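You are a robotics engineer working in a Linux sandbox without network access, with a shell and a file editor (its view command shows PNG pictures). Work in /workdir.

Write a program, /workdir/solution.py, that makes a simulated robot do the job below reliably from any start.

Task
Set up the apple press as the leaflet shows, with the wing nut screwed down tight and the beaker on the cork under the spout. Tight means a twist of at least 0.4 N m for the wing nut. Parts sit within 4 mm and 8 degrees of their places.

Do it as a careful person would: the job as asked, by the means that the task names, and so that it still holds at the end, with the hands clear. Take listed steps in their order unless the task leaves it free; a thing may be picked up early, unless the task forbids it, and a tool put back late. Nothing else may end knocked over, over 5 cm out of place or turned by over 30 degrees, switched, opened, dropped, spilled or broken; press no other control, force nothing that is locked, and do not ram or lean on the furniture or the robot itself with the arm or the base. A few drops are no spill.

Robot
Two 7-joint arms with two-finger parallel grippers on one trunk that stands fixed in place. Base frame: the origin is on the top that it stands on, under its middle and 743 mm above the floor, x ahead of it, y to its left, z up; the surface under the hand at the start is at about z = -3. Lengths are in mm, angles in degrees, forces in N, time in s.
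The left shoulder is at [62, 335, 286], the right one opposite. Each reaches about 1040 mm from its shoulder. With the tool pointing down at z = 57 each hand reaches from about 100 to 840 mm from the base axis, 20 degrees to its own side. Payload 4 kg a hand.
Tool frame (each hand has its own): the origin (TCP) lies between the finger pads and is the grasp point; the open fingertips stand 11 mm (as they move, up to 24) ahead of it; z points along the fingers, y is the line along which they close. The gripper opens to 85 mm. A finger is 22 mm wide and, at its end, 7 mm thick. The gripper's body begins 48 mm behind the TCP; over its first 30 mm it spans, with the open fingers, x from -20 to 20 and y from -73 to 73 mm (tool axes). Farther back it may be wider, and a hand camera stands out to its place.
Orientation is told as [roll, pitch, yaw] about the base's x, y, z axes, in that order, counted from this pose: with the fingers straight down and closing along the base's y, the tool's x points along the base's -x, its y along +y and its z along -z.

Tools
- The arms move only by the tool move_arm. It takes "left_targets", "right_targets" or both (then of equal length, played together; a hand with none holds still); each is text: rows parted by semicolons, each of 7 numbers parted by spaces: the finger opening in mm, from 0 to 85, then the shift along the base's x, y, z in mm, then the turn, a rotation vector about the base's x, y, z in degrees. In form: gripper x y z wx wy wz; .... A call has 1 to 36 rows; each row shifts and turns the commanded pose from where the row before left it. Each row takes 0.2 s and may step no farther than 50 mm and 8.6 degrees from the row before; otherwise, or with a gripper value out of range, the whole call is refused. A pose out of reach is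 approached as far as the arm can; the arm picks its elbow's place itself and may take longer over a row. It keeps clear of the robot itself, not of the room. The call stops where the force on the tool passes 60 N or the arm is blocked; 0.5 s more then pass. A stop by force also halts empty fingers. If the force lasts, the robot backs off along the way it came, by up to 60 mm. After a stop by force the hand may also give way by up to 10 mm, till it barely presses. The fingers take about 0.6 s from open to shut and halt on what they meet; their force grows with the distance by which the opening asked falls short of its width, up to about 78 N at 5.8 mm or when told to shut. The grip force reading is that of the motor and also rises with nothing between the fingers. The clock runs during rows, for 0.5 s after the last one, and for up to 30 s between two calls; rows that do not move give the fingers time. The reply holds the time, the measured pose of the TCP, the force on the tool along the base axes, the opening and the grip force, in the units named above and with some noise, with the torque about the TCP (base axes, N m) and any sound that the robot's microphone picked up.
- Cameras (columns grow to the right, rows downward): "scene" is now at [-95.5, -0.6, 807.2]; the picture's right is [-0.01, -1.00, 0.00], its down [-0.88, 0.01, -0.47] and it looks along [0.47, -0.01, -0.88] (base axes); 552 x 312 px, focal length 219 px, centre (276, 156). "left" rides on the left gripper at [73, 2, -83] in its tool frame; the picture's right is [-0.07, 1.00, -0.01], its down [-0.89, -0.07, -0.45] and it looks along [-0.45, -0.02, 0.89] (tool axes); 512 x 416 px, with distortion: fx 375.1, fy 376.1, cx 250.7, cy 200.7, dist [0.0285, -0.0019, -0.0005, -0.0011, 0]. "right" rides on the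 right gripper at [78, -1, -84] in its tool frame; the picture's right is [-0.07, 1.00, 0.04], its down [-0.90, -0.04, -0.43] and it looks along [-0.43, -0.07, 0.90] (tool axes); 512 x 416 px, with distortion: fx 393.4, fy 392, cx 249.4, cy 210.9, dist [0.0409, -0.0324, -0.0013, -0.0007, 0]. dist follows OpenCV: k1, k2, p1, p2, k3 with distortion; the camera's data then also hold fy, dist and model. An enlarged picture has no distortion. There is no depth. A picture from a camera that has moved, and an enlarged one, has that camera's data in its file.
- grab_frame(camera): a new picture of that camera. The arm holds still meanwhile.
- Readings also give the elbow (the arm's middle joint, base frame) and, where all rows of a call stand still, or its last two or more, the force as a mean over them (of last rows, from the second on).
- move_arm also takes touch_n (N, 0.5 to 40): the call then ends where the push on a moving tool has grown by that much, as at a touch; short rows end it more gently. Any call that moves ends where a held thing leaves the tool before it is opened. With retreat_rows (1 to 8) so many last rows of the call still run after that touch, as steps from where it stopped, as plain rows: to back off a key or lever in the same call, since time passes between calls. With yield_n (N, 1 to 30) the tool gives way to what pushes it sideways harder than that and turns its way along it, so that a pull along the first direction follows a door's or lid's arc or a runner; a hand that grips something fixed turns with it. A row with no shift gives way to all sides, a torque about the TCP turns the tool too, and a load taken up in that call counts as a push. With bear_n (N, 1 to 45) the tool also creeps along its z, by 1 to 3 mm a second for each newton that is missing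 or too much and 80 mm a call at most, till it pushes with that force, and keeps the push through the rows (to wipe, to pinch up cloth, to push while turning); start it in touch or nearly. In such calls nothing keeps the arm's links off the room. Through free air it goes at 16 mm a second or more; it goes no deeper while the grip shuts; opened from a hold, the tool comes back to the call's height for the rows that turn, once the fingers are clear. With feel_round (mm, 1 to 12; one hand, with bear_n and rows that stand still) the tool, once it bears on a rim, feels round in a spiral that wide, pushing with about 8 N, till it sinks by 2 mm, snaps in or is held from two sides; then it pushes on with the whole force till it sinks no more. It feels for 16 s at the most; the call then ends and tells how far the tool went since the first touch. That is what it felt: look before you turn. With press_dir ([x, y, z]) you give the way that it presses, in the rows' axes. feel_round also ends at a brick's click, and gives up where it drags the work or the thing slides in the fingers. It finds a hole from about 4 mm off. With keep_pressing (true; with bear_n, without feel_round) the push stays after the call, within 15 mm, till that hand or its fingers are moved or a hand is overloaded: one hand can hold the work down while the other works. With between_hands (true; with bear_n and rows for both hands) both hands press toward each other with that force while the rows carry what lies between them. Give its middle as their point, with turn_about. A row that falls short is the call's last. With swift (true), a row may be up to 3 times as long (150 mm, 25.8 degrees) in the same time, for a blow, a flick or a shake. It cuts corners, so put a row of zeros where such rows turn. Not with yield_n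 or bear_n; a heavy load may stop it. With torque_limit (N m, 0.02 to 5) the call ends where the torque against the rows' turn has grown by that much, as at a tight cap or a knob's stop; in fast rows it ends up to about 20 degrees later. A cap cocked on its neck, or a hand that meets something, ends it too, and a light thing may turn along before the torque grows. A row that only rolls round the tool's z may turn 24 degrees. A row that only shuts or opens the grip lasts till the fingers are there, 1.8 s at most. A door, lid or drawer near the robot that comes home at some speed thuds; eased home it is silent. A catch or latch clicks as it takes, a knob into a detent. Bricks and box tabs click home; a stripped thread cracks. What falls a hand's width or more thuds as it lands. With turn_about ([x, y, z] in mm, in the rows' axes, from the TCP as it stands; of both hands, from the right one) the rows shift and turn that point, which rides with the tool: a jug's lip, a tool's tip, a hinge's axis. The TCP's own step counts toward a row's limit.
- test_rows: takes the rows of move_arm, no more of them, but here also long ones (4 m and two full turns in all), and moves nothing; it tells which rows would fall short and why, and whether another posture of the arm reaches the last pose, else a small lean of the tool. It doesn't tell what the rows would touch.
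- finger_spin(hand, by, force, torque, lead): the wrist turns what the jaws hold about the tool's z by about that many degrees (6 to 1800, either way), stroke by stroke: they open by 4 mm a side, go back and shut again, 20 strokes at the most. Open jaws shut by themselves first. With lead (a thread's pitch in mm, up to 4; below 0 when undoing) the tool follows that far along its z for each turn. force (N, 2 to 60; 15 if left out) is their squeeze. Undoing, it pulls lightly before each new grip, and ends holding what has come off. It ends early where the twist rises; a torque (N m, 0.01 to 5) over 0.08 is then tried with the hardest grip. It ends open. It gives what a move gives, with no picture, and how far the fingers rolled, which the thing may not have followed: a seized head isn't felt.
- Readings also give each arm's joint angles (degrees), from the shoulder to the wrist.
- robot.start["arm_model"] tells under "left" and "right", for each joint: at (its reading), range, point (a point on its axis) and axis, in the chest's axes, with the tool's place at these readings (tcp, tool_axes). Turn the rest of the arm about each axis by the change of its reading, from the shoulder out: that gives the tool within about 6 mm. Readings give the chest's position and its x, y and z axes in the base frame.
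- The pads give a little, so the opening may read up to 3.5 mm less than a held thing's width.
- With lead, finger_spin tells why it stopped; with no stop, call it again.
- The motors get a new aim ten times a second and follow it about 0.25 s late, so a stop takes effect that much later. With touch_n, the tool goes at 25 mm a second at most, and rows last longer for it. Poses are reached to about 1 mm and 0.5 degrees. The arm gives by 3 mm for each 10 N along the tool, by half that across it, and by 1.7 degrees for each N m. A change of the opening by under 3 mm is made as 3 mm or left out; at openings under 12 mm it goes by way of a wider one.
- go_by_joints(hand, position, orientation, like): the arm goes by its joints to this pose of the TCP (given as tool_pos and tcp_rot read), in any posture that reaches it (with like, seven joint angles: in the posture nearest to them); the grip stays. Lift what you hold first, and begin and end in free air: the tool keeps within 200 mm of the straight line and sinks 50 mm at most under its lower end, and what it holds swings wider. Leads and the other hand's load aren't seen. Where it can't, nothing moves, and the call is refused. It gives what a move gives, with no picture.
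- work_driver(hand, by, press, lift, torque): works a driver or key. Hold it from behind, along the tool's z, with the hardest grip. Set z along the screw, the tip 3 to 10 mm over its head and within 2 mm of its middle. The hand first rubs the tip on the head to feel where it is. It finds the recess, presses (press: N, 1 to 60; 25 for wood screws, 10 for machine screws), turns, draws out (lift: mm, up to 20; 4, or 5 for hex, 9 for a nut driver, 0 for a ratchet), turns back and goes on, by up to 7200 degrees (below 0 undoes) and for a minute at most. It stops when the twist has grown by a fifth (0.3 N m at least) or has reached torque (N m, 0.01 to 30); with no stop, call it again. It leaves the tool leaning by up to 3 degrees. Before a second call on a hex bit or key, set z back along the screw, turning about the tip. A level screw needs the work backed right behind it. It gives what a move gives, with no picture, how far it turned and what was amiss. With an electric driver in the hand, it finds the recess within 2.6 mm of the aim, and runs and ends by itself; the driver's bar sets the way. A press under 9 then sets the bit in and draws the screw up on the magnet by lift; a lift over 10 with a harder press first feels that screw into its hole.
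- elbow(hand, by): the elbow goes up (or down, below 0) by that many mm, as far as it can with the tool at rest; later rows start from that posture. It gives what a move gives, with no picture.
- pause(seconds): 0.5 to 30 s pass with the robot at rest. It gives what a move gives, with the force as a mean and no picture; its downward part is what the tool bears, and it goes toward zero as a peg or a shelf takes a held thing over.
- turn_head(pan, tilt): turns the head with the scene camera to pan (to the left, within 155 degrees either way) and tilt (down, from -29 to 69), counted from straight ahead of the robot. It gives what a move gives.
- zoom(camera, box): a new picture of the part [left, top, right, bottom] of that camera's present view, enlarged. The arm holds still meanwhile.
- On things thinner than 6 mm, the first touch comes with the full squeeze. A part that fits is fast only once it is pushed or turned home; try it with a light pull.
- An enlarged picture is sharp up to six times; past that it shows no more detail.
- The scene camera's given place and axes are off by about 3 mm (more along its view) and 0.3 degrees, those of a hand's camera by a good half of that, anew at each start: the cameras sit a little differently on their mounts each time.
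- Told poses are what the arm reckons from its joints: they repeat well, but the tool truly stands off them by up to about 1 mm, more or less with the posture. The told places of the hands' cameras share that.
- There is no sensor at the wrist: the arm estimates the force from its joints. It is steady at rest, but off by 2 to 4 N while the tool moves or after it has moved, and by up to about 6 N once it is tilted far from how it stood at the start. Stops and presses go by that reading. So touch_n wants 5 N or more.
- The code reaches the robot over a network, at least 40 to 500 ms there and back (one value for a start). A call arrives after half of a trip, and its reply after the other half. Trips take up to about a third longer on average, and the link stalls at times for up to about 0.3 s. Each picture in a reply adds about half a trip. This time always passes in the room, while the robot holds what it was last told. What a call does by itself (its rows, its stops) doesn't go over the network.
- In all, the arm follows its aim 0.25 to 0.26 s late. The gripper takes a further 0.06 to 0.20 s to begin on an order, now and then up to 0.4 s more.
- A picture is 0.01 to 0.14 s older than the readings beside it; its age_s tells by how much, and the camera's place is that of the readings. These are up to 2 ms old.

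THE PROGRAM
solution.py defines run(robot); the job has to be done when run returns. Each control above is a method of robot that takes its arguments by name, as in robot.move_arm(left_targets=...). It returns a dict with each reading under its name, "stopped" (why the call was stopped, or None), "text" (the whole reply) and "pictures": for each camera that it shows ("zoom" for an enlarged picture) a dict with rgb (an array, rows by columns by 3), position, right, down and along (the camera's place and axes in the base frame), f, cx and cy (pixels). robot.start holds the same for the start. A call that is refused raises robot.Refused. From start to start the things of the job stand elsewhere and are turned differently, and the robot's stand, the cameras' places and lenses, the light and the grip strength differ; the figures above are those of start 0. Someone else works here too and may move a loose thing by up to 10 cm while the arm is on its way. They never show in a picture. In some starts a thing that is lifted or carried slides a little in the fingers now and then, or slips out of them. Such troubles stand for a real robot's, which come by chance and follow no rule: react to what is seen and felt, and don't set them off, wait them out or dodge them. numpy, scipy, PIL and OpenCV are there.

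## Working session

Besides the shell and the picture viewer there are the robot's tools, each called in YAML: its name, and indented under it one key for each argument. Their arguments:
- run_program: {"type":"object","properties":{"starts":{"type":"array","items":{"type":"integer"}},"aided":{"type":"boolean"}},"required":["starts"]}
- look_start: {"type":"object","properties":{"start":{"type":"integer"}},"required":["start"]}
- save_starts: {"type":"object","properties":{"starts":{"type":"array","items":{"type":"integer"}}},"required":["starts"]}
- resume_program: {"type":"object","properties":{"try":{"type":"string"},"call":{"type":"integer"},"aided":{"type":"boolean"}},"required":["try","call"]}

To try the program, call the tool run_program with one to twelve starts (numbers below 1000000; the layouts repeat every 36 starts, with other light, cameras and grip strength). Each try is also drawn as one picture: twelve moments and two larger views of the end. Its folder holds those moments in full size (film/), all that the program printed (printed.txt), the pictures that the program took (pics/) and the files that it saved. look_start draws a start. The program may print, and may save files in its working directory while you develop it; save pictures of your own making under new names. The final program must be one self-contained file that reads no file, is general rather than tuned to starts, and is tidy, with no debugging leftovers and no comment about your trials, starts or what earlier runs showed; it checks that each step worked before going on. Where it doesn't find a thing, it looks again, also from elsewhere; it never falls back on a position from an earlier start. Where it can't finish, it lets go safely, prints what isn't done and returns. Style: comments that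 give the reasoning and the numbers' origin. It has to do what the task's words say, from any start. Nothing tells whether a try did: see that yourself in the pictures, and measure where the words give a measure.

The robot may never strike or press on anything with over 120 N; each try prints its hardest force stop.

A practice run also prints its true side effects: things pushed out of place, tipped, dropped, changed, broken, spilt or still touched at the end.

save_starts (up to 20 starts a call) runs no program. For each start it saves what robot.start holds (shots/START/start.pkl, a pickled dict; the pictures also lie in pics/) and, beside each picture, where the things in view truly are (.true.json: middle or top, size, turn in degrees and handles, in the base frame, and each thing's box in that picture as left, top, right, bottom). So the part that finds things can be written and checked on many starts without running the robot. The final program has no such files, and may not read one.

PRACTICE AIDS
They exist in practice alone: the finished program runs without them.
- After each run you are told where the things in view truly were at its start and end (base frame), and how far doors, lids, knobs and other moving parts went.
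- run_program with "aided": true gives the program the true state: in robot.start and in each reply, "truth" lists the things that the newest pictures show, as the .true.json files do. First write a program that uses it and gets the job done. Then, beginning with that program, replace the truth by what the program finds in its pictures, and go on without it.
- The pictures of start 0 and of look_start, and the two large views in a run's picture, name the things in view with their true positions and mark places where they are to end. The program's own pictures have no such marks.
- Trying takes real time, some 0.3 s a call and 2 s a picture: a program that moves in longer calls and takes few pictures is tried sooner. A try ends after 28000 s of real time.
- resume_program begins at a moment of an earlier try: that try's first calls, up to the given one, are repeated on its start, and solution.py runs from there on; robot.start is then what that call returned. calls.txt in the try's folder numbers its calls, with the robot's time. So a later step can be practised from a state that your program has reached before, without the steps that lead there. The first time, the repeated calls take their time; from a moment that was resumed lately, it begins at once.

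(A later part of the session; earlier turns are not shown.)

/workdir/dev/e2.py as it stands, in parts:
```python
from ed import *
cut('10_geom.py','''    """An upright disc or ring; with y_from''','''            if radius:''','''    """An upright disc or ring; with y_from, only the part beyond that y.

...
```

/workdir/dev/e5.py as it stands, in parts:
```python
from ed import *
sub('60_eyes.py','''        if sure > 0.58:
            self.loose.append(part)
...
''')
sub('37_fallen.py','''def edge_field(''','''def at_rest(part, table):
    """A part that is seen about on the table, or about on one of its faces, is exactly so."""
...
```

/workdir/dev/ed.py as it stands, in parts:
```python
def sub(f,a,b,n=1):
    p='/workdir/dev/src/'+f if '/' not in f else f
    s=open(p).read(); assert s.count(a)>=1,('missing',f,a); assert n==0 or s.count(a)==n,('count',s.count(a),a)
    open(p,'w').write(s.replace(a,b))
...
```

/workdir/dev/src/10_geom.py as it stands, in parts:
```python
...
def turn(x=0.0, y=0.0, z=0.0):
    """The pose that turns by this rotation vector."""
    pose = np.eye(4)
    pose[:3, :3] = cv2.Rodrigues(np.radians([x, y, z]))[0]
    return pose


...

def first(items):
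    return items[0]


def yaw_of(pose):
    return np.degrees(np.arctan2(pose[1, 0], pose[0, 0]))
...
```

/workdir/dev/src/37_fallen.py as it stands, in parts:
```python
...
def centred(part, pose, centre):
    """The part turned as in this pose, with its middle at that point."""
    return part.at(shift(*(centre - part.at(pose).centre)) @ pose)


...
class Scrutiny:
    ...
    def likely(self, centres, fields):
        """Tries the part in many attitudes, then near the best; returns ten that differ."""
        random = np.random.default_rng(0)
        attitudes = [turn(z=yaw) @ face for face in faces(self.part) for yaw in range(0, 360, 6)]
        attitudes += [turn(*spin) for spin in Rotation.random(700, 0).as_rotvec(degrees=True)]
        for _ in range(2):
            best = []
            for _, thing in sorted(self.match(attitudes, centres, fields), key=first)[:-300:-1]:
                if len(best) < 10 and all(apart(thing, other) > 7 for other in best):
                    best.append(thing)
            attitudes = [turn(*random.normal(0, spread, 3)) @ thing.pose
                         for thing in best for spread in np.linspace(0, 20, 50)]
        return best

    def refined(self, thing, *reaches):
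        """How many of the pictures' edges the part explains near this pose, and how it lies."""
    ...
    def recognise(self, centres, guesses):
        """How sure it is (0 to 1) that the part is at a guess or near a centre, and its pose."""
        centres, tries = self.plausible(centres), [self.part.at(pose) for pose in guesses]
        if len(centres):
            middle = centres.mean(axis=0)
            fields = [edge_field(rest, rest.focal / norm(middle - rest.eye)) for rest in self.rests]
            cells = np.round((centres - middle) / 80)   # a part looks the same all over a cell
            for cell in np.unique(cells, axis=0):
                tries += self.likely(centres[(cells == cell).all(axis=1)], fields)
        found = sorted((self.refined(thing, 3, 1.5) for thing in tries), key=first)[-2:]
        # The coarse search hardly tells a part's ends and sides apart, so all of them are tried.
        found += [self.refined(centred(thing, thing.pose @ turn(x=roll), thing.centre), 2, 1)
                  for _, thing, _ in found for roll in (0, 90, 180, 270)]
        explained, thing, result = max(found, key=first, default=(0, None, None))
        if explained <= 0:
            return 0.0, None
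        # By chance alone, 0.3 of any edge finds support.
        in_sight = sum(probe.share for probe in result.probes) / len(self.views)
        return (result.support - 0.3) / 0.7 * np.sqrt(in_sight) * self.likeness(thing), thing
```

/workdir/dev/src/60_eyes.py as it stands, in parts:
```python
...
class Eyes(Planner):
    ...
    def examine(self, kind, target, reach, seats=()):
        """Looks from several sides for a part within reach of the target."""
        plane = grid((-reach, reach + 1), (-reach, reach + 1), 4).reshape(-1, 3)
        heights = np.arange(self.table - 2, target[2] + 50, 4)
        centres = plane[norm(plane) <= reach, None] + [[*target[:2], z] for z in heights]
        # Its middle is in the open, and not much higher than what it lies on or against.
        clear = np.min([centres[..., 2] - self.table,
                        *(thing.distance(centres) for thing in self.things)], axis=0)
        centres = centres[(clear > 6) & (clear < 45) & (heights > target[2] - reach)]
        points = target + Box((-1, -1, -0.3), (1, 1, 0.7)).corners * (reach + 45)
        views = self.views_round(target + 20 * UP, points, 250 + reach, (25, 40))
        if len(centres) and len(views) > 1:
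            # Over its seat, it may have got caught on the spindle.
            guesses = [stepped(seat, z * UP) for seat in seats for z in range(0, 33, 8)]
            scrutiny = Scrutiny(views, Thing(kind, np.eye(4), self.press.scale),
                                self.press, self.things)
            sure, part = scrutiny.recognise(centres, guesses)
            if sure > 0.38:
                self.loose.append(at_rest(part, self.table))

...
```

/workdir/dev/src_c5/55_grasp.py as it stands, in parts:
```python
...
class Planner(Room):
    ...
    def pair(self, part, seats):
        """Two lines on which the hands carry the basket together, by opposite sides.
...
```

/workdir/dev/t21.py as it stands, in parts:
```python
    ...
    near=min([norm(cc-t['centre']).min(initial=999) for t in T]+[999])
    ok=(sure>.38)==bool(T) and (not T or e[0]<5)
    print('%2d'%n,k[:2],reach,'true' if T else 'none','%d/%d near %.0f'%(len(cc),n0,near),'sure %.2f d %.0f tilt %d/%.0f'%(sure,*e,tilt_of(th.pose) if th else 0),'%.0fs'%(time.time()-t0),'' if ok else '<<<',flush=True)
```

```bash
cd /workdir/dev; export OMP_NUM_THREADS=1 OPENBLAS_NUM_THREADS=1; python3 - <<'E'
from ed import *
sub('10_geom.py','''def first(items):
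    return items[0]


''','')
sub('37_fallen.py','key=first','key=MERIT',0)
sub('37_fallen.py','''        found = sorted((self.refined(thing, 3, 1.5) for thing in tries), key=MERIT)[-2:]
''','''        found = sorted((self.refined(thing, 3, 1.5) for thing in tries), key=MERIT)[-4:]
''')
sub('37_fallen.py','''        found += [self.refined(centred(thing, thing.pose @ turn(x=roll), thing.centre), 2, 1)
''','''        found += [self.refined(centred(thing, thing.pose @ turn(x=roll), thing.centre), 3, 2, 1)
''')
E
sed -n 1,30p src/10_geom.py; grep -n "lambda [a-z]*: -\?[a-z]*\[0\])" src/*.py; cat src/55_grasp.py
```

```text
import collections
import contextlib
import copy
import functools
import itertools

import cv2
import numpy as np
from scipy import ndimage, signal
from scipy.sparse.csgraph import dijkstra
from scipy.spatial.distance import cdist
from scipy.spatial.transform import Rotation

# --------------------------------------------------------------------------------------
# Geometry. Lengths are in mm, angles in degrees; a pose is a 4 x 4 matrix.
# --------------------------------------------------------------------------------------

UP = np.array([0.0, 0.0, 1.0])


def shift(x=0.0, y=0.0, z=0.0):
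    pose = np.eye(4)
    pose[:3, 3] = x, y, z
    return pose


def turn(x=0.0, y=0.0, z=0.0):
    """The pose that turns by this rotation vector."""
    pose = np.eye(4)
    pose[:3, :3] = cv2.Rodrigues(np.radians([x, y, z]))[0]
src/30_vision.py:189:    bowl = max(found, key=lambda item: item[0])[1]
src/35_find.py:133:    for merit, part in sorted(found, key=lambda each: -each[0]):
src/35_find.py:159:    score, sheet = max(guesses, key=lambda each: each[0])
src/55_grasp.py:144:        for cost, course in sorted(zip(costs, courses), key=lambda pair: pair[0]):
src/55_grasp.py:295:        for _, grasp, tool in sorted(offers, key=lambda offer: offer[0])[:8]:


# --------------------------------------------------------------------------------------
# Grasps, and the straight lines on which a part is taken up and put down.
# --------------------------------------------------------------------------------------

RELEASE = 5.0   # the fingers let go by so much more than the part's width
BASKET_ROLL = 16

Grasp = collections.namedtuple("Grasp", "pose hold width wide cost")
Line = collections.namedtuple("Line", "arm grasp poses postures cost")


def pinch(x, y, z, lean, width, end=1):
    """The tool pose that closes along y, with the pads' lowest corner at (end * x, y, z).

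    The hand leans toward that end. A lean above 0 has the camera on the low side.
    """
    angle = np.radians(abs(lean))
    return (shift(end * (x - PAD_HALF * np.cos(angle)), y, z + PAD_HALF * np.sin(angle))
            @ turn(z=90 - 90 * end) @ turn(y=abs(lean)) @ DOWN @ turn(z=180 * (lean > 0))
            @ shift(z=-fingertip(width)))


def grasps(part, any_hold=False):
    """Tool poses in the part's frame, the best first.

    The spindle comes up through the middle of the press, so the hand leans away from it, the
    more the lower the part goes. Else an upright hand is better: its camera looks down.
    With any_hold there are also grasps that only serve to bring a part out of a corner.
    """
    s, steep = part.scale, (8, -8, 25, -25, 40, -40, -55)
    # The middle and the width of what is pinched, then rows of x, z and leans for pinch().
    y, width, good, others = {
        "drain board": (0, 28 * s, [(2, 8 * s + 1.5, (38, 45, -56))], [(8, 10 * s, steep)]),
        "basket": (0, 6 * s, [(2, -9 * s - 2, (28, 40, -55))], [(6, -9 * s - 2, steep)]),
        "half-moon": (24 * s, 20 * s, [(30 * s, 10 * s + 2, (-25, 12, -12, 25, -40, 40)),
                                       (33, 16 * s + 1, (8, -8, 20, -20))],
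                      [(x, 10 * s + 2, steep) for x in (36, 5, -15)]),
        "block": (0, 20 * s, [(33, 6 * s, (-8, 8, -25, 25, -40, 40))],
                  [(x, 13 * s, steep) for x in (41, 5, -20)]),
        "pressure plate": (0, 32 * s, [(PAD_HALF, 6 * s + 2, (0,)), (4, 6 * s + 2, steep[2:])], []),
        "wing nut": (0, 26 * s, [(PAD_HALF, 4, (0,))], [(5, 4, steep)]),
        "beaker": (0, 56 * s, [(8, 24 * s, (22, 35, 42, 48, -40, -48, -55))], [(8, 24 * s, (0,))]),
    }[part.kind]
    holds = [(pinch(x, y, z, lean, width, end), width)
             for x, z, leans in good + others * any_hold for lean in leans
             for end in ((1, -1) if part.kind in ("basket", "half-moon") else (1,))]
    if part.kind == "wing nut" and any_hold:
        holds += [(pinch(x, 0, 13 * s, lean, 9 * s), 9 * s) for x in (40, -18) for lean in steep]
    if part.kind == "basket":
        # Its weight, 58 mm beside the wall, pries weak fingers open. With the hand rolled
        # outward, the outer finger bears lower on the wall and has half as much lever again.
        holds = [(shift(0, 58 * s, 63 * s) @ turn(x=-BASKET_ROLL) @ pose, 12.5 * s)
                 for pose, _ in holds]
    found = [Grasp(pose, inverse(pose), width, min(width + spare, MAX_OPENING),
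                   3 * k / len(holds) + cost)
             for spare, cost in ((22, 0), (10, 3)) for k, (pose, width) in enumerate(holds)]
    if part.kind == "basket" and any_hold:
        # Away from the spindle, one finger can go deep into the hole that is meant for it.
        pose = pinch(PAD_HALF, 35.5 * s, 30 * s, 0, 51 * s)
        found = [Grasp(pose, inverse(pose), 51 * s, 51 * s + 9, -10)
                 for pose in (pose, pose @ turn(z=180))] + found
    if part.kind == "block" and any_hold:
        # A block that lies athwart is met askew; the fingers turn it as they close.
        found += [Grasp(turn(z=skew) @ pose, inverse(pose), width, MAX_OPENING, 6)
                  for skew in (47, -47)
                  for pose in (pinch(14, 0, 7, lean, width) for lean in (8, -40, -55, -62))]
    return found


def back_grasps(part):
    """Grasps for a part that has fallen on another face; they leave room for a proper one."""
    s, found = part.scale, []
    # As it lies on that face: the middle and the width of what is pinched, then x and z.
    rows = {"half-moon": {OVER: (0, 52, 13, 13 * s), SIDE: (7, 9.6, 24, 40 * s)},
            "block": {SIDE: (0, 20, 48 * s, 6), OVER: (0, 20, 46 * s, 5), END: (0, 20, 11, 64 * s)},
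            "pressure plate": {OVER: (0, 78, 9, 12 * s)},
            "wing nut": {SIDE: (-2.4, 18.3, 48 * s, 7 * s), OVER: (0, 8.8, 48 * s, 6)},
            "beaker": {OVER: (0, 56, 9, 36 * s), END: (0, 56, 26 * s, 20 * s)}}
    for face, (y, width, x, z) in rows.get(part.kind, {}).items():
        lying = faces(part)[1 + FACES[part.kind].index(face)]
        for spare, lean, end in itertools.product((22, 10), (0, -20, 20, -40), (1, -1)):
            pose = inverse(lying) @ pinch(x, y * s, z, lean, width * s, end)
            found.append(Grasp(pose, inverse(pose), width * s, min(width * s + spare, MAX_OPENING),
                               abs(lean) / 30 + 3 * (spare < 20)))
    return sorted(found, key=lambda grasp: grasp.cost)


class Planner(Room):
    """Chooses the hand, the grasp and the postures for a part."""

    def free_air(self, pose, direction, least, held=None, bends=()):
        """The nearest pose in that direction from which the arm may swing.

        Beside a post or the leaflet the direction may bend sideways by one of `bends`.
        """
        balls = np.vstack([HAND_BALLS, held.balls]) if held else HAND_BALLS
        aside = np.array([np.zeros(3), *(bend * turn(z=yaw)[:3, 0]
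                                         for bend in bends for yaw in range(0, 360, 45))])
        moves = (direction + aside)[:, None] * np.arange(15, 400, 15)[:, None]
        centres = apply(pose, balls[:, :3]) + moves[:, :, None]
        balls = np.concatenate([centres, 0 * centres[..., :1] + balls[:, 3:]], axis=-1)
        gaps = np.minimum(self.room_gaps(balls), ball_gaps(balls, self.posts)).min(axis=-1)
        # A way on which the gap narrows again leads past something.
        narrows = np.maximum(np.minimum(gaps[:, :-1], SWING_GAP) - gaps[:, 1:], 0).cumsum(axis=1)
        moves, short = moves[:, 1:], np.maximum(SWING_GAP + 5 - gaps[:, 1:], 0)
        cost = (norm(moves) + 1e4 * (norm(moves) < least) + 150 * norm(aside)[:, None]
                + 50 * short + 10 * narrows)
        return stepped(pose, moves.reshape(-1, 3)[cost.argmin()])

    def pick_line(self, part, pose):
        """In along the fingers, where the camera keeps the part in view, and up."""
        bends = (0.45, 0.9) * int(part.foot[2] < self.table + 30)
        hover = self.free_air(pose, -pose[:3, 2], 89, bends=bends)
        lifted = self.free_air(pose, UP, 70, part.at(inverse(pose) @ part.pose), bends)
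        return [hover, between(hover, pose, 0.5), pose, between(pose, lifted, 0.5), lifted]

    def stroke(self, pose):
        """Half a turn clockwise from this pose, and up."""
        turned = [stepped(pose, 0, -yaw * UP) for yaw in range(36, 181, 36)]
        return [*turned, self.free_air(turned[-1], UP, 89)]

    def place_line(self, held, seat):
        """Straight down, and out along the fingers; the beaker slides in under the spout."""
        pose = near = seat @ inverse(held.pose)
        local = apply(inverse(self.press.frame), seat[:3, 3])
        if held.kind == "beaker" and norm(local[:2] - [CORK_X, 0]) < 10:
            near = stepped(pose, 30 * self.press.pose[:3, 0] + 3 * UP)
        over = (SPINDLE_TOP - local[2]) * self.press.scale if norm(local[:2]) < 60 else 0
        hover = self.free_air(near, UP, over + 50, held)
        away = self.free_air(pose, -pose[:3, 2], 89)
        if near is pose:
            near = between(hover, pose, 0.5)
        if held.kind == "wing nut" and over:   # its wings must point where a stroke can begin
            return [hover, near, pose, *self.stroke(pose)]
        return [hover, near, pose, between(pose, away, 0.5), away]

    def cheapest(self, arm, grasp, lines, courses, gap_of, haste):
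        """The best course, with a cost for the way to it and for a tight fit of the hand."""
        best, gap_of = None, functools.lru_cache(maxsize=None)(gap_of)
        costs = [each.cost + haste * norm(each.postures[0] - arm.posture)
                 + self.setbacks * self.random.random() for each in courses]
        for cost, course in sorted(zip(costs, courses), key=lambda pair: pair[0]):
            if best and cost + 0.3 > best.cost:
                break
            gap = gap_of(course.index)
            cost += 4 * (1 - min(gap, 1)) ** 2
            if gap > 0 and (not best or cost < best.cost):
                best = Line(arm, grasp, lines[course.index], course.postures, cost)
        return best

    def picking(self, arm, part, grasp):
        hands = {k: arm.hand(pose @ grasp.pose, grasp.wide)
                 for k, pose in enumerate(twins(part.kind, part.pose))}
        if len(hands) < 3:   # a quick test spares most of the search
            hands = {k: hand for k, hand in hands.items() if self.hand_gap(hand, part) > 1}
        lines = [self.pick_line(part.at(hand.pose @ inverse(grasp.pose)), hand.pose)
                 for hand in hands.values() if hand.points[:, 2].min() > self.table + 2.5]

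        def gap_of(index):
            hover, _, pose, _, lifted = lines[index]
            hands = [arm.hand(between(pose, hover, t), grasp.wide) for t in (0, 0.25, 0.6)]
            hands += [arm.hand(between(pose, lifted, t), grasp.width) for t in (0.25, 0.6)]
            return (min(self.hand_gap(hand, part) for hand in hands) - 1) / 12

        courses = self.courses(arm, lines, last=part.at(grasp.hold), without=part)
        return self.cheapest(arm, grasp, lines, courses, gap_of, 0.004)

    def placing(self, arm, held, grasp, seats, haste=0.0, slack=0.0):
        lines = [self.place_line(held, pose) for seat in seats
                 for pose in twins(held.kind, seat, held.kind == "wing nut")]

        def gap_of(index):
            _, near, pose, *onward = lines[index]
            hands = [arm.hand(each, grasp.width + RELEASE)
                     for each in (pose, between(pose, onward[0], 0.5), *onward[1:-1])]
            hands += [arm.hand(between(pose, near, t), grasp.width) for t in (0.4, 1)]
            return (min(self.hand_gap(hand) for hand in hands) + slack) / 3

        courses = self.courses(arm, lines, first=held)
        return self.cheapest(arm, grasp, lines, courses, gap_of, haste)

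    def choose(self, part, seats, any_hold=False):
        """The best line, if any, to pick the part up so that it can go to one of the seats."""
        best = None
        arms = sorted(self.arms, key=lambda arm: abs(norm(part.centre - arm.chain.foot) - 450))
        for grasp, arm in itertools.product(grasps(part, any_hold), arms):
            if best and best.cost < grasp.cost + 1.5:
                break
            pick = self.picking(arm, part, grasp)
            place = pick and self.placing(arm, part.at(grasp.hold), grasp, seats)
            if place:
                cost = pick.cost + place.cost + grasp.cost + self.setbacks * self.random.random()
                if not best or cost < best.cost:
                    best = pick._replace(cost=cost)
        return [best] if best else []

    def carrying(self, part, seat):
        """For each arm, lines that take the basket to its seat without a swing or a turn."""
        found = {arm: [] for arm in self.arms}
        for grasp in grasps(part)[:6]:
            lines = []
            for start in twins(part.kind, part.pose):
                pose = start @ grasp.pose
                over, *down = self.place_line(part.at(grasp.hold),
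                                              stepped(start, (seat - start)[:3, 3]))
                lifted = stepped(pose, (over - pose)[2, 3] * UP)
                lines.append([*self.pick_line(part.at(start), pose)[:3], between(pose, lifted, 0.5),
                              *(between(lifted, over, k / 4) for k in range(5)), *down])
            for arm in self.arms:
                courses = sorted(self.courses(arm, lines, without=part), key=lambda each: -each.cost)
                found[arm] += [Line(arm, grasp, lines[k], course.postures, course.cost + grasp.cost)
                               for k, course in {each.index: each for each in courses}.items()]
        return found.values()

    def pair(self, part, seats):
        """Two lines on which the hands carry the basket together, by opposite sides.

        One hand can hold it by the rim, but loses it as soon as it slides a little.
        """
        def side(line):
            return yaw_of(line.poses[2] @ line.grasp.hold)

        def free(line):
            arm, (hover, _, pose, *onward) = line.arm, line.poses
            hands = [arm.hand(between(pose, hover, t), line.grasp.wide) for t in (0, 0.25, 0.6)]
            hands += [arm.hand(each, line.grasp.width + RELEASE) for each in onward]
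            gaps = self.gaps(arm, line.postures[4:9], part.at(line.grasp.hold), without=part)
            return gaps.min() > SWING_GAP and min(self.hand_gap(each, part) for each in hands) > 1

        sides = self.carrying(part, seats[0])
        pairs = [(a, b) for a, b in itertools.product(*sides) if abs(wrap(side(a) - side(b))) > 150]
        pairs.sort(key=lambda lines: sum(line.cost for line in lines)
                   + self.setbacks * self.random.random())
        verdicts = {}
        for lines in pairs:
            a, b = (line.arm.balls(line.postures) for line in lines)
            if min(ball_gaps(a[:, WRIST], b).min(), ball_gaps(b[:, WRIST], a).min(),
                   ball_gaps(a, b)[[0, -1]].min(), ball_gaps(a, b).min() + SWING_GAP) > SWING_GAP:
                verdicts.update({id(line): free(line) for line in lines if id(line) not in verdicts})
                if all(verdicts[id(line)] for line in lines):
                    return lines
        return []

    def free_spots(self, count=4):
        """Places on the table, round the press and in easy reach, with the most room."""
        spots = apply(self.press.pose, grid((-420, 421), (-240, 241), 20).reshape(-1, 3))
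        room = np.min([thing.distance(spots + 15 * UP) for thing in self.things], axis=0)
        reach = np.array([norm(spots - arm.chain.foot) for arm in self.arms])
        merit = (np.minimum(np.minimum(room, reach.min(axis=0) - 100), 150)
                 - 0.3 * np.maximum(np.abs(reach - 470).min(axis=0) - 80, 0))
        found = []
        for _ in range(count):
            found.append(shift(*spots[merit.argmax()]))
            merit[norm(spots - found[-1][:3, 3]) < 150] = -np.inf
        return found

    def relay(self, part, seats, plan):
        """A line to a free spot from which there is such a plan for the part, and that spot."""
        for spot in self.free_spots(6):
            for yaw in (0,) if part.kind in ROUND else (0, 90):
                if plan(part.at(spot @ turn(z=yaw)), seats):
                    lines = self.choose(part, [spot @ turn(z=yaw)], any_hold=True)
                    if lines:
                        return lines, spot @ turn(z=yaw)
        return [], None

    def showing(self, giver, held, tool):
        """Random poses in which to hold a part out to the other hand, which comes as `tool`.

        Both hands point down as far as they can, and toward each other; there is bare bench
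        below, in case the part falls.
        """
        across = np.sign(self.other(giver).chain.foot[1]) * np.array([0, 0.5, 0])
        turns = Rotation.random(1500, self.random)
        merit = turns.apply(UP) @ (across - UP) - turns.apply(tool[:3, 2]) @ (across + UP)
        spots = bench_map(self.press, 20, 120).reshape(-1, 3)
        spots = spots[(norm(spots - [450, 0, 0]) < 300) & (self.press.distance(spots) > 70)]
        return [centred(held, turn(*spin) @ held.pose,
                        self.random.choice(spots) + self.random.uniform(150, 450) * UP).pose
                @ inverse(held.pose)
                for spin in turns.as_rotvec(degrees=True)[np.argsort(-merit)[:80]]]

    def meeting(self, giver, held, hold, seats):
        """Lines on which one hand holds a part out, and the other takes it fit for a seat."""
        taker, offers = self.other(giver), []
        for grasp, pose in itertools.product(grasps(held), twins(held.kind, held.pose)):
            gap = min(taker.hand(pose @ grasp.pose @ shift(z=-a), grasp.wide).gap_to(
                      giver.hand(shift(z=-b), hold.width + RELEASE))
                      for a, b in ((0, 0), (40, 0), (0, 40)))
            if gap > 4:
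                offers.append((grasp.cost / 2 + 30 / gap + self.setbacks * self.random.random(),
                               grasp, pose @ grasp.pose))
        for _, grasp, tool in sorted(offers, key=lambda offer: offer[0])[:8]:
            if not self.placing(taker, held.at(grasp.hold), grasp, seats):
                continue
            poses, back = self.showing(giver, held, tool), shift(z=-100)
            gives = [[pose, pose, pose @ back] for pose in poses]
            takes = [[pose @ tool @ back, pose @ tool, pose @ tool] for pose in poses]
            pairs = [(Line(giver, hold, gives[a.index], a.postures, a.cost),
                      Line(taker, grasp, takes[b.index], b.postures, b.cost))
                     for a, b in itertools.product(self.courses(giver, gives, first=held),
                                                   self.courses(taker, takes))
                     if a.index == b.index]
            for lines in sorted(pairs, key=lambda pair: sum(
                    line.cost + line.poses[1][2, 3] / 300
                    + 0.004 * norm(line.postures[0] - line.arm.posture) for line in pair)):
                a, b = (line.arm.balls(line.postures).reshape(3, -1, 4) for line in lines)
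                if min(ball_gaps(a[:, :LINKS], b).min(), ball_gaps(b[:, :LINKS], a).min()) > 40:
                    return lines
        return None

    def passing(self, part, seats):
        """A line to pick up a part from another face so that the other hand can take it over."""
        picks = []
        for hold, arm in itertools.product(back_grasps(part), self.arms):
            if len(picks) < 6:
                picks += filter(None, [self.picking(arm, part, hold)])
        picks.sort(key=lambda pick: pick.cost + pick.grasp.cost
                   + self.setbacks * self.random.random())
        for places, pick in itertools.product((seats, self.free_spots()), picks):
            if self.meeting(pick.arm, part.at(pick.grasp.hold), pick.grasp, places):
                return [pick], places
        return [], None

    def screwing(self, nut):
        """The best line for a stroke: down round the nut's hub, half a turn, and up."""
        grasp = grasps(nut)[0]
        poses = [pose @ grasp.pose for pose in twins(nut.kind, nut.pose)]
        lines = [[*self.pick_line(nut, pose)[:3], *self.stroke(pose)] for pose in poses]
        found = []
        for arm in self.arms:
            def gap_of(index):
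                return min(self.hand_gap(arm.hand(pose, grasp.wide), nut) for pose in lines[index])

            courses = self.courses(arm, lines, without=nut)
            found.append(self.cheapest(arm, grasp, lines, courses, gap_of, 0.01))
        if not any(found):
            raise Trouble("no hand has room to turn the wing nut")
        return min(filter(None, found), key=lambda line: line.cost)
```

```bash
cd /workdir/dev; export OMP_NUM_THREADS=1 OPENBLAS_NUM_THREADS=1; python3 - <<'E'
from ed import *
sub('10_geom.py','import itertools\n','import itertools\nimport operator\n')
sub('10_geom.py','UP = np.array([0.0, 0.0, 1.0])\n','UP = np.array([0.0, 0.0, 1.0])\nSCORE = operator.itemgetter(0)   # sorts tuples that begin with one\n')
sub('37_fallen.py','key=MERIT','key=SCORE',0)
sub('30_vision.py','key=lambda item: item[0]','key=SCORE')
sub('35_find.py','key=lambda each: -each[0]','key=SCORE, reverse=True')
sub('35_find.py','key=lambda each: each[0]','key=SCORE')
sub('55_grasp.py','key=lambda pair: pair[0]','key=SCORE')
sub('55_grasp.py','key=lambda offer: offer[0]','key=SCORE')
sub('60_eyes.py','sure > 0.38','sure > 0.35')
E
sed -i 's/sure>.38/sure>.35/' t21.py; (python3 t21.py c33.pkl 0 11 17 37 23 57 > o0.txt 2>&1 &) ; python3 t21.py c33.pkl 0 51 39 45; cat o0.txt; grep -n -m1 "fingers missed" ../runs/033_start28/say.txt; grep -m2 "^>search" ../runs/033_start28/say.txt;  grep -B16 -m1 "fingers missed" ../runs/033_start28/say.txt | grep -v "#" | cut -c1-150
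```

```text
39 bl 80 true 6444/20260 near 2 sure 0.34 d 1 tilt 0/2 68s <<<
45 bl 120 none 2462/28305 near 999 sure 0.26 d 999 tilt 0/47 18s 
51 ha 80 true 5088/14920 near 3 sure 0.53 d 0 tilt 0/0 46s 
11 ha 80 true 3731/21600 near 2 sure 0.64 d 1 tilt 121/122 38s 
17 ha 80 true 3600/16692 near 3 sure 0.35 d 1 tilt 0/1 45s <<<
23 ha 28 none 893/1473 near 999 sure 0.29 d 999 tilt 0/87 5s 
221:!! Trying again, as the fingers missed the block.
>search ['block'] [('ha', 295, 222), ('ha', 184, 296), ('bl', 470, -248), ('pr', 457, 402), ('bl', 327, -319), ('dr', 506, 142), ('be', 446, -57), ('bl', 309, -407), ('ba', 174, 150), ('wi', 448, -371)]
>search ['block'] [('ha', 295, 222), ('ha', 184, 296), ('bl', 470, -248), ('pr', 457, 402), ('bl', 327, -319), ('dr', 506, 142), ('be', 446, -57), ('bl', 309, -407), ('ba', 174, 150), ('wi', 448, -371)]
>take block [206.7   8.4   5.3] right g2.0 c8.8 w18.9 lean 40
  pic 57 right locate
>locate x [ 0.  0. -0.  0.] sup 0.44 sh 1.00 err [-119.4  333.2    1.2] yaw 10 tilt 0/0
  pic 58 right locate
>locate x [ 0.7 -0.2 -0.  -0. ] sup 0.53 sh 1.00 err [-119.5  333.     1.2] yaw 10 tilt 0/0
!! Trying again, as the fingers missed the block.
```

```bash
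cd /workdir/dev; ls; wc -l src/*; cat build.sh; cat dbg.py
```

```text
a0.txt
a1.txt
aid.py
build.sh
c33.pkl
cam.py
cand0.pkl
cand1.pkl
cand1a.pkl
dbg.py
drops.py
e1.py
e2.py
e3.py
e4.py
e5.py
ed.py
fault.py
feat0.pkl
feat1.pkl
fin.py
kin0.py
layouts.py
lib.py
lib0.py
lib1.py
m0.png
m1.png
m2.png
meas.py
mkcases.py
mkstate.py
mock.py
mont.py
o0.txt
o1.txt
o2.txt
pf.py
presses.pkl
res.sh
seg.sh
sm.py
spy.py
src
src_c3
src_c4
src_c5
st.py
survey_prog.py
t.py
t1.py
t10.py
t11.py
t12.py
t13.py
t14.py
t15.py
t16.py
t17.py
t17b.py
t18.py
t19.py
t2.py
t20.py
t21.py
t3.py
t4.py
t5.py
t6.py
t7.py
t8.py
t9.py
tp.sh
tplan.py
tr.py
truth.py
v.png
v1.py
v2.png
x1.py
x2.py
x3.py
x4.py
x5.py
x6.py
x7.py
x7b.py
   194 src/10_geom.py
   196 src/20_shapes.py
   252 src/30_vision.py
   163 src/35_find.py
   142 src/37_fallen.py
   109 src/40_arm.py
   140 src/45_motion.py
   264 src/50_plan.py
   341 src/55_grasp.py
   238 src/60_eyes.py
   253 src/70_job.py
   230 src/80_run.py
  2522 total
#!/bin/bash
cd /workdir/dev; cat src/[0-9]*.py "$@" > ../solution.py; python3 -m py_compile ../solution.py; rm -rf ../__pycache__

def print(*a): say('!!',*a)
def tru(J,p):
    c=[from_truth(t,TS[0]) for t in J.robot.truth or [] if KIND.get(t['name'])==p.kind]; T=[t for t in J.robot.truth or [] if KIND.get(t['name'])==p.kind]
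    if not c: return ''
    k=int(np.argmin([norm(x.centre-p.centre) for x in c])); t=c[k]
    return 'err %s yaw %.0f tilt %s/%.0f'%(np.r_[(p.centre-t.centre)[:2],p.centre[2]-T[k]['centre'][2]],0 if p.kind in ROUND else wrap(yaw_of(p.pose)-yaw_of(t.pose),180),T[k].get('tilt'),tilt_of(p.pose))
TS=[1]; LAST=[None]
_fit=fit
def fit(*a,**k): LAST[0]=_fit(*a,**k); return LAST[0]
def lf(): return 'x %s sup %.2f sh %.2f'%LAST[0][:3]
def hook(name,after=None,before=None):
    f=getattr(Job,name)
    def g(J,*a,**k):
        if before: before(J,*a)
        r=f(J,*a,**k)
        if after: after(J,r,*a)
        return r
    setattr(Job,name,g)
def state(J): return dict(press=tk(J.press),leaflet=tk(J.leaflet),loose=[tk(t) for t in J.loose],fitted=[(tk(t),t.seat) for t in J.fitted],err=[a.camera_error for a in J.arms],head=J.head_error,gone=[tk(t) for t in J.gone],tight=J.tight,held=[(tk(a.held),a.grasp and tuple(a.grasp),a.aim,a.opening) for a in J.arms])
def mark(J,*a): LOG.setdefault('state',{})[len(LOG['calls'])]=state(J); say('@',len(LOG['calls']),*a)
hook('get_bearings',lambda J,r:say('>press',J.press.pose[:3,3],round(yaw_of(J.press.pose),1),round(J.press.scale,3),'true',TS,'head',J.head_error,'leaflet',J.leaflet and J.leaflet.pose[:2,3],'missing',J.missing()))
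hook('search',lambda J,r,*a:say('>search',J.missing(),[(p.kind[:2],*p.centre[:2].astype(int).tolist()) for p in J.loose]))
hook('fit_part',None,lambda J,k,s:mark(J,'====',k))
hook('reach_for',None,lambda J,p,L:say('>take',p.kind,p.centre,L.arm.side,'g%.1f c%.1f'%(L.grasp.cost,L.cost),'w%.1f'%L.grasp.width,'lean %.0f'%(180-tilt_of(L.poses[2]))))
hook('locate',lambda J,r,a,p,*_:say('>locate',lf(),tru(J,p)))
hook('check_hold',lambda J,r,a,*_:say('>hold',lf(),tru(J,a.held.at(a.pose@a.held.pose))))
hook('line_up',lambda J,r,a,s:say('>lineup',(inverse(s)@r)[:2,3],lf()))
hook('lower',lambda J,r,a,s,*_:say('>short %.1f'%(a.pose[2,3]-(s@inverse(a.held.pose))[2,3])))
hook('inspect',lambda J,r,a,p,_:say('>inspect',r and (r.centre-p.centre),r and tru(J,r),'| seat',tru(J,p)))
hook('examine',lambda J,r,k,t,re:say('>examine',k,t,re,[round(x,2) for x in SURE[-9:]],[(p.centre,tru(J,p)) for p in J.loose[-1:] if p.kind==k]),lambda J,*a:SURE.clear())
hook('examine',lambda J,r,k,t,re:LOG.setdefault('cases',[]).append((k,t,re,list(range(N0[0],len(LOG['pics']))))),lambda J,*a:N0.__setitem__(0,len(LOG['pics']))); N0=[0]
hook('hand_over',None,lambda J,a,s:mark(J,'== pass',a.side))
hook('recheck',lambda J,r:say('>recheck',len(J.fitted)),lambda J:mark(J,'== recheck'))
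SURE=[]; _rec=recognise
def recognise(*a): r=_rec(*a); SURE.append(float(r[0])); SURE.sort(); return r
hook('tighten',lambda J,r,n:say('>tight z %.1f'%((n.pose[2,3]-J.table)/J.press.scale),tru(J,n)),lambda J,n:mark(J,'==== tighten'))
def run(robot):
    robot=Spy(robot)
    if robot.truth: TS[:]=[round(x,3) for x in scale_table(robot.truth)]
    try: J=Job(robot); J.work(); say('>DONE'); J.stand_back(); J.look()
    except Exception: say(traceback.format_exc())
    say('cpu',time.process_time()); dump()
```

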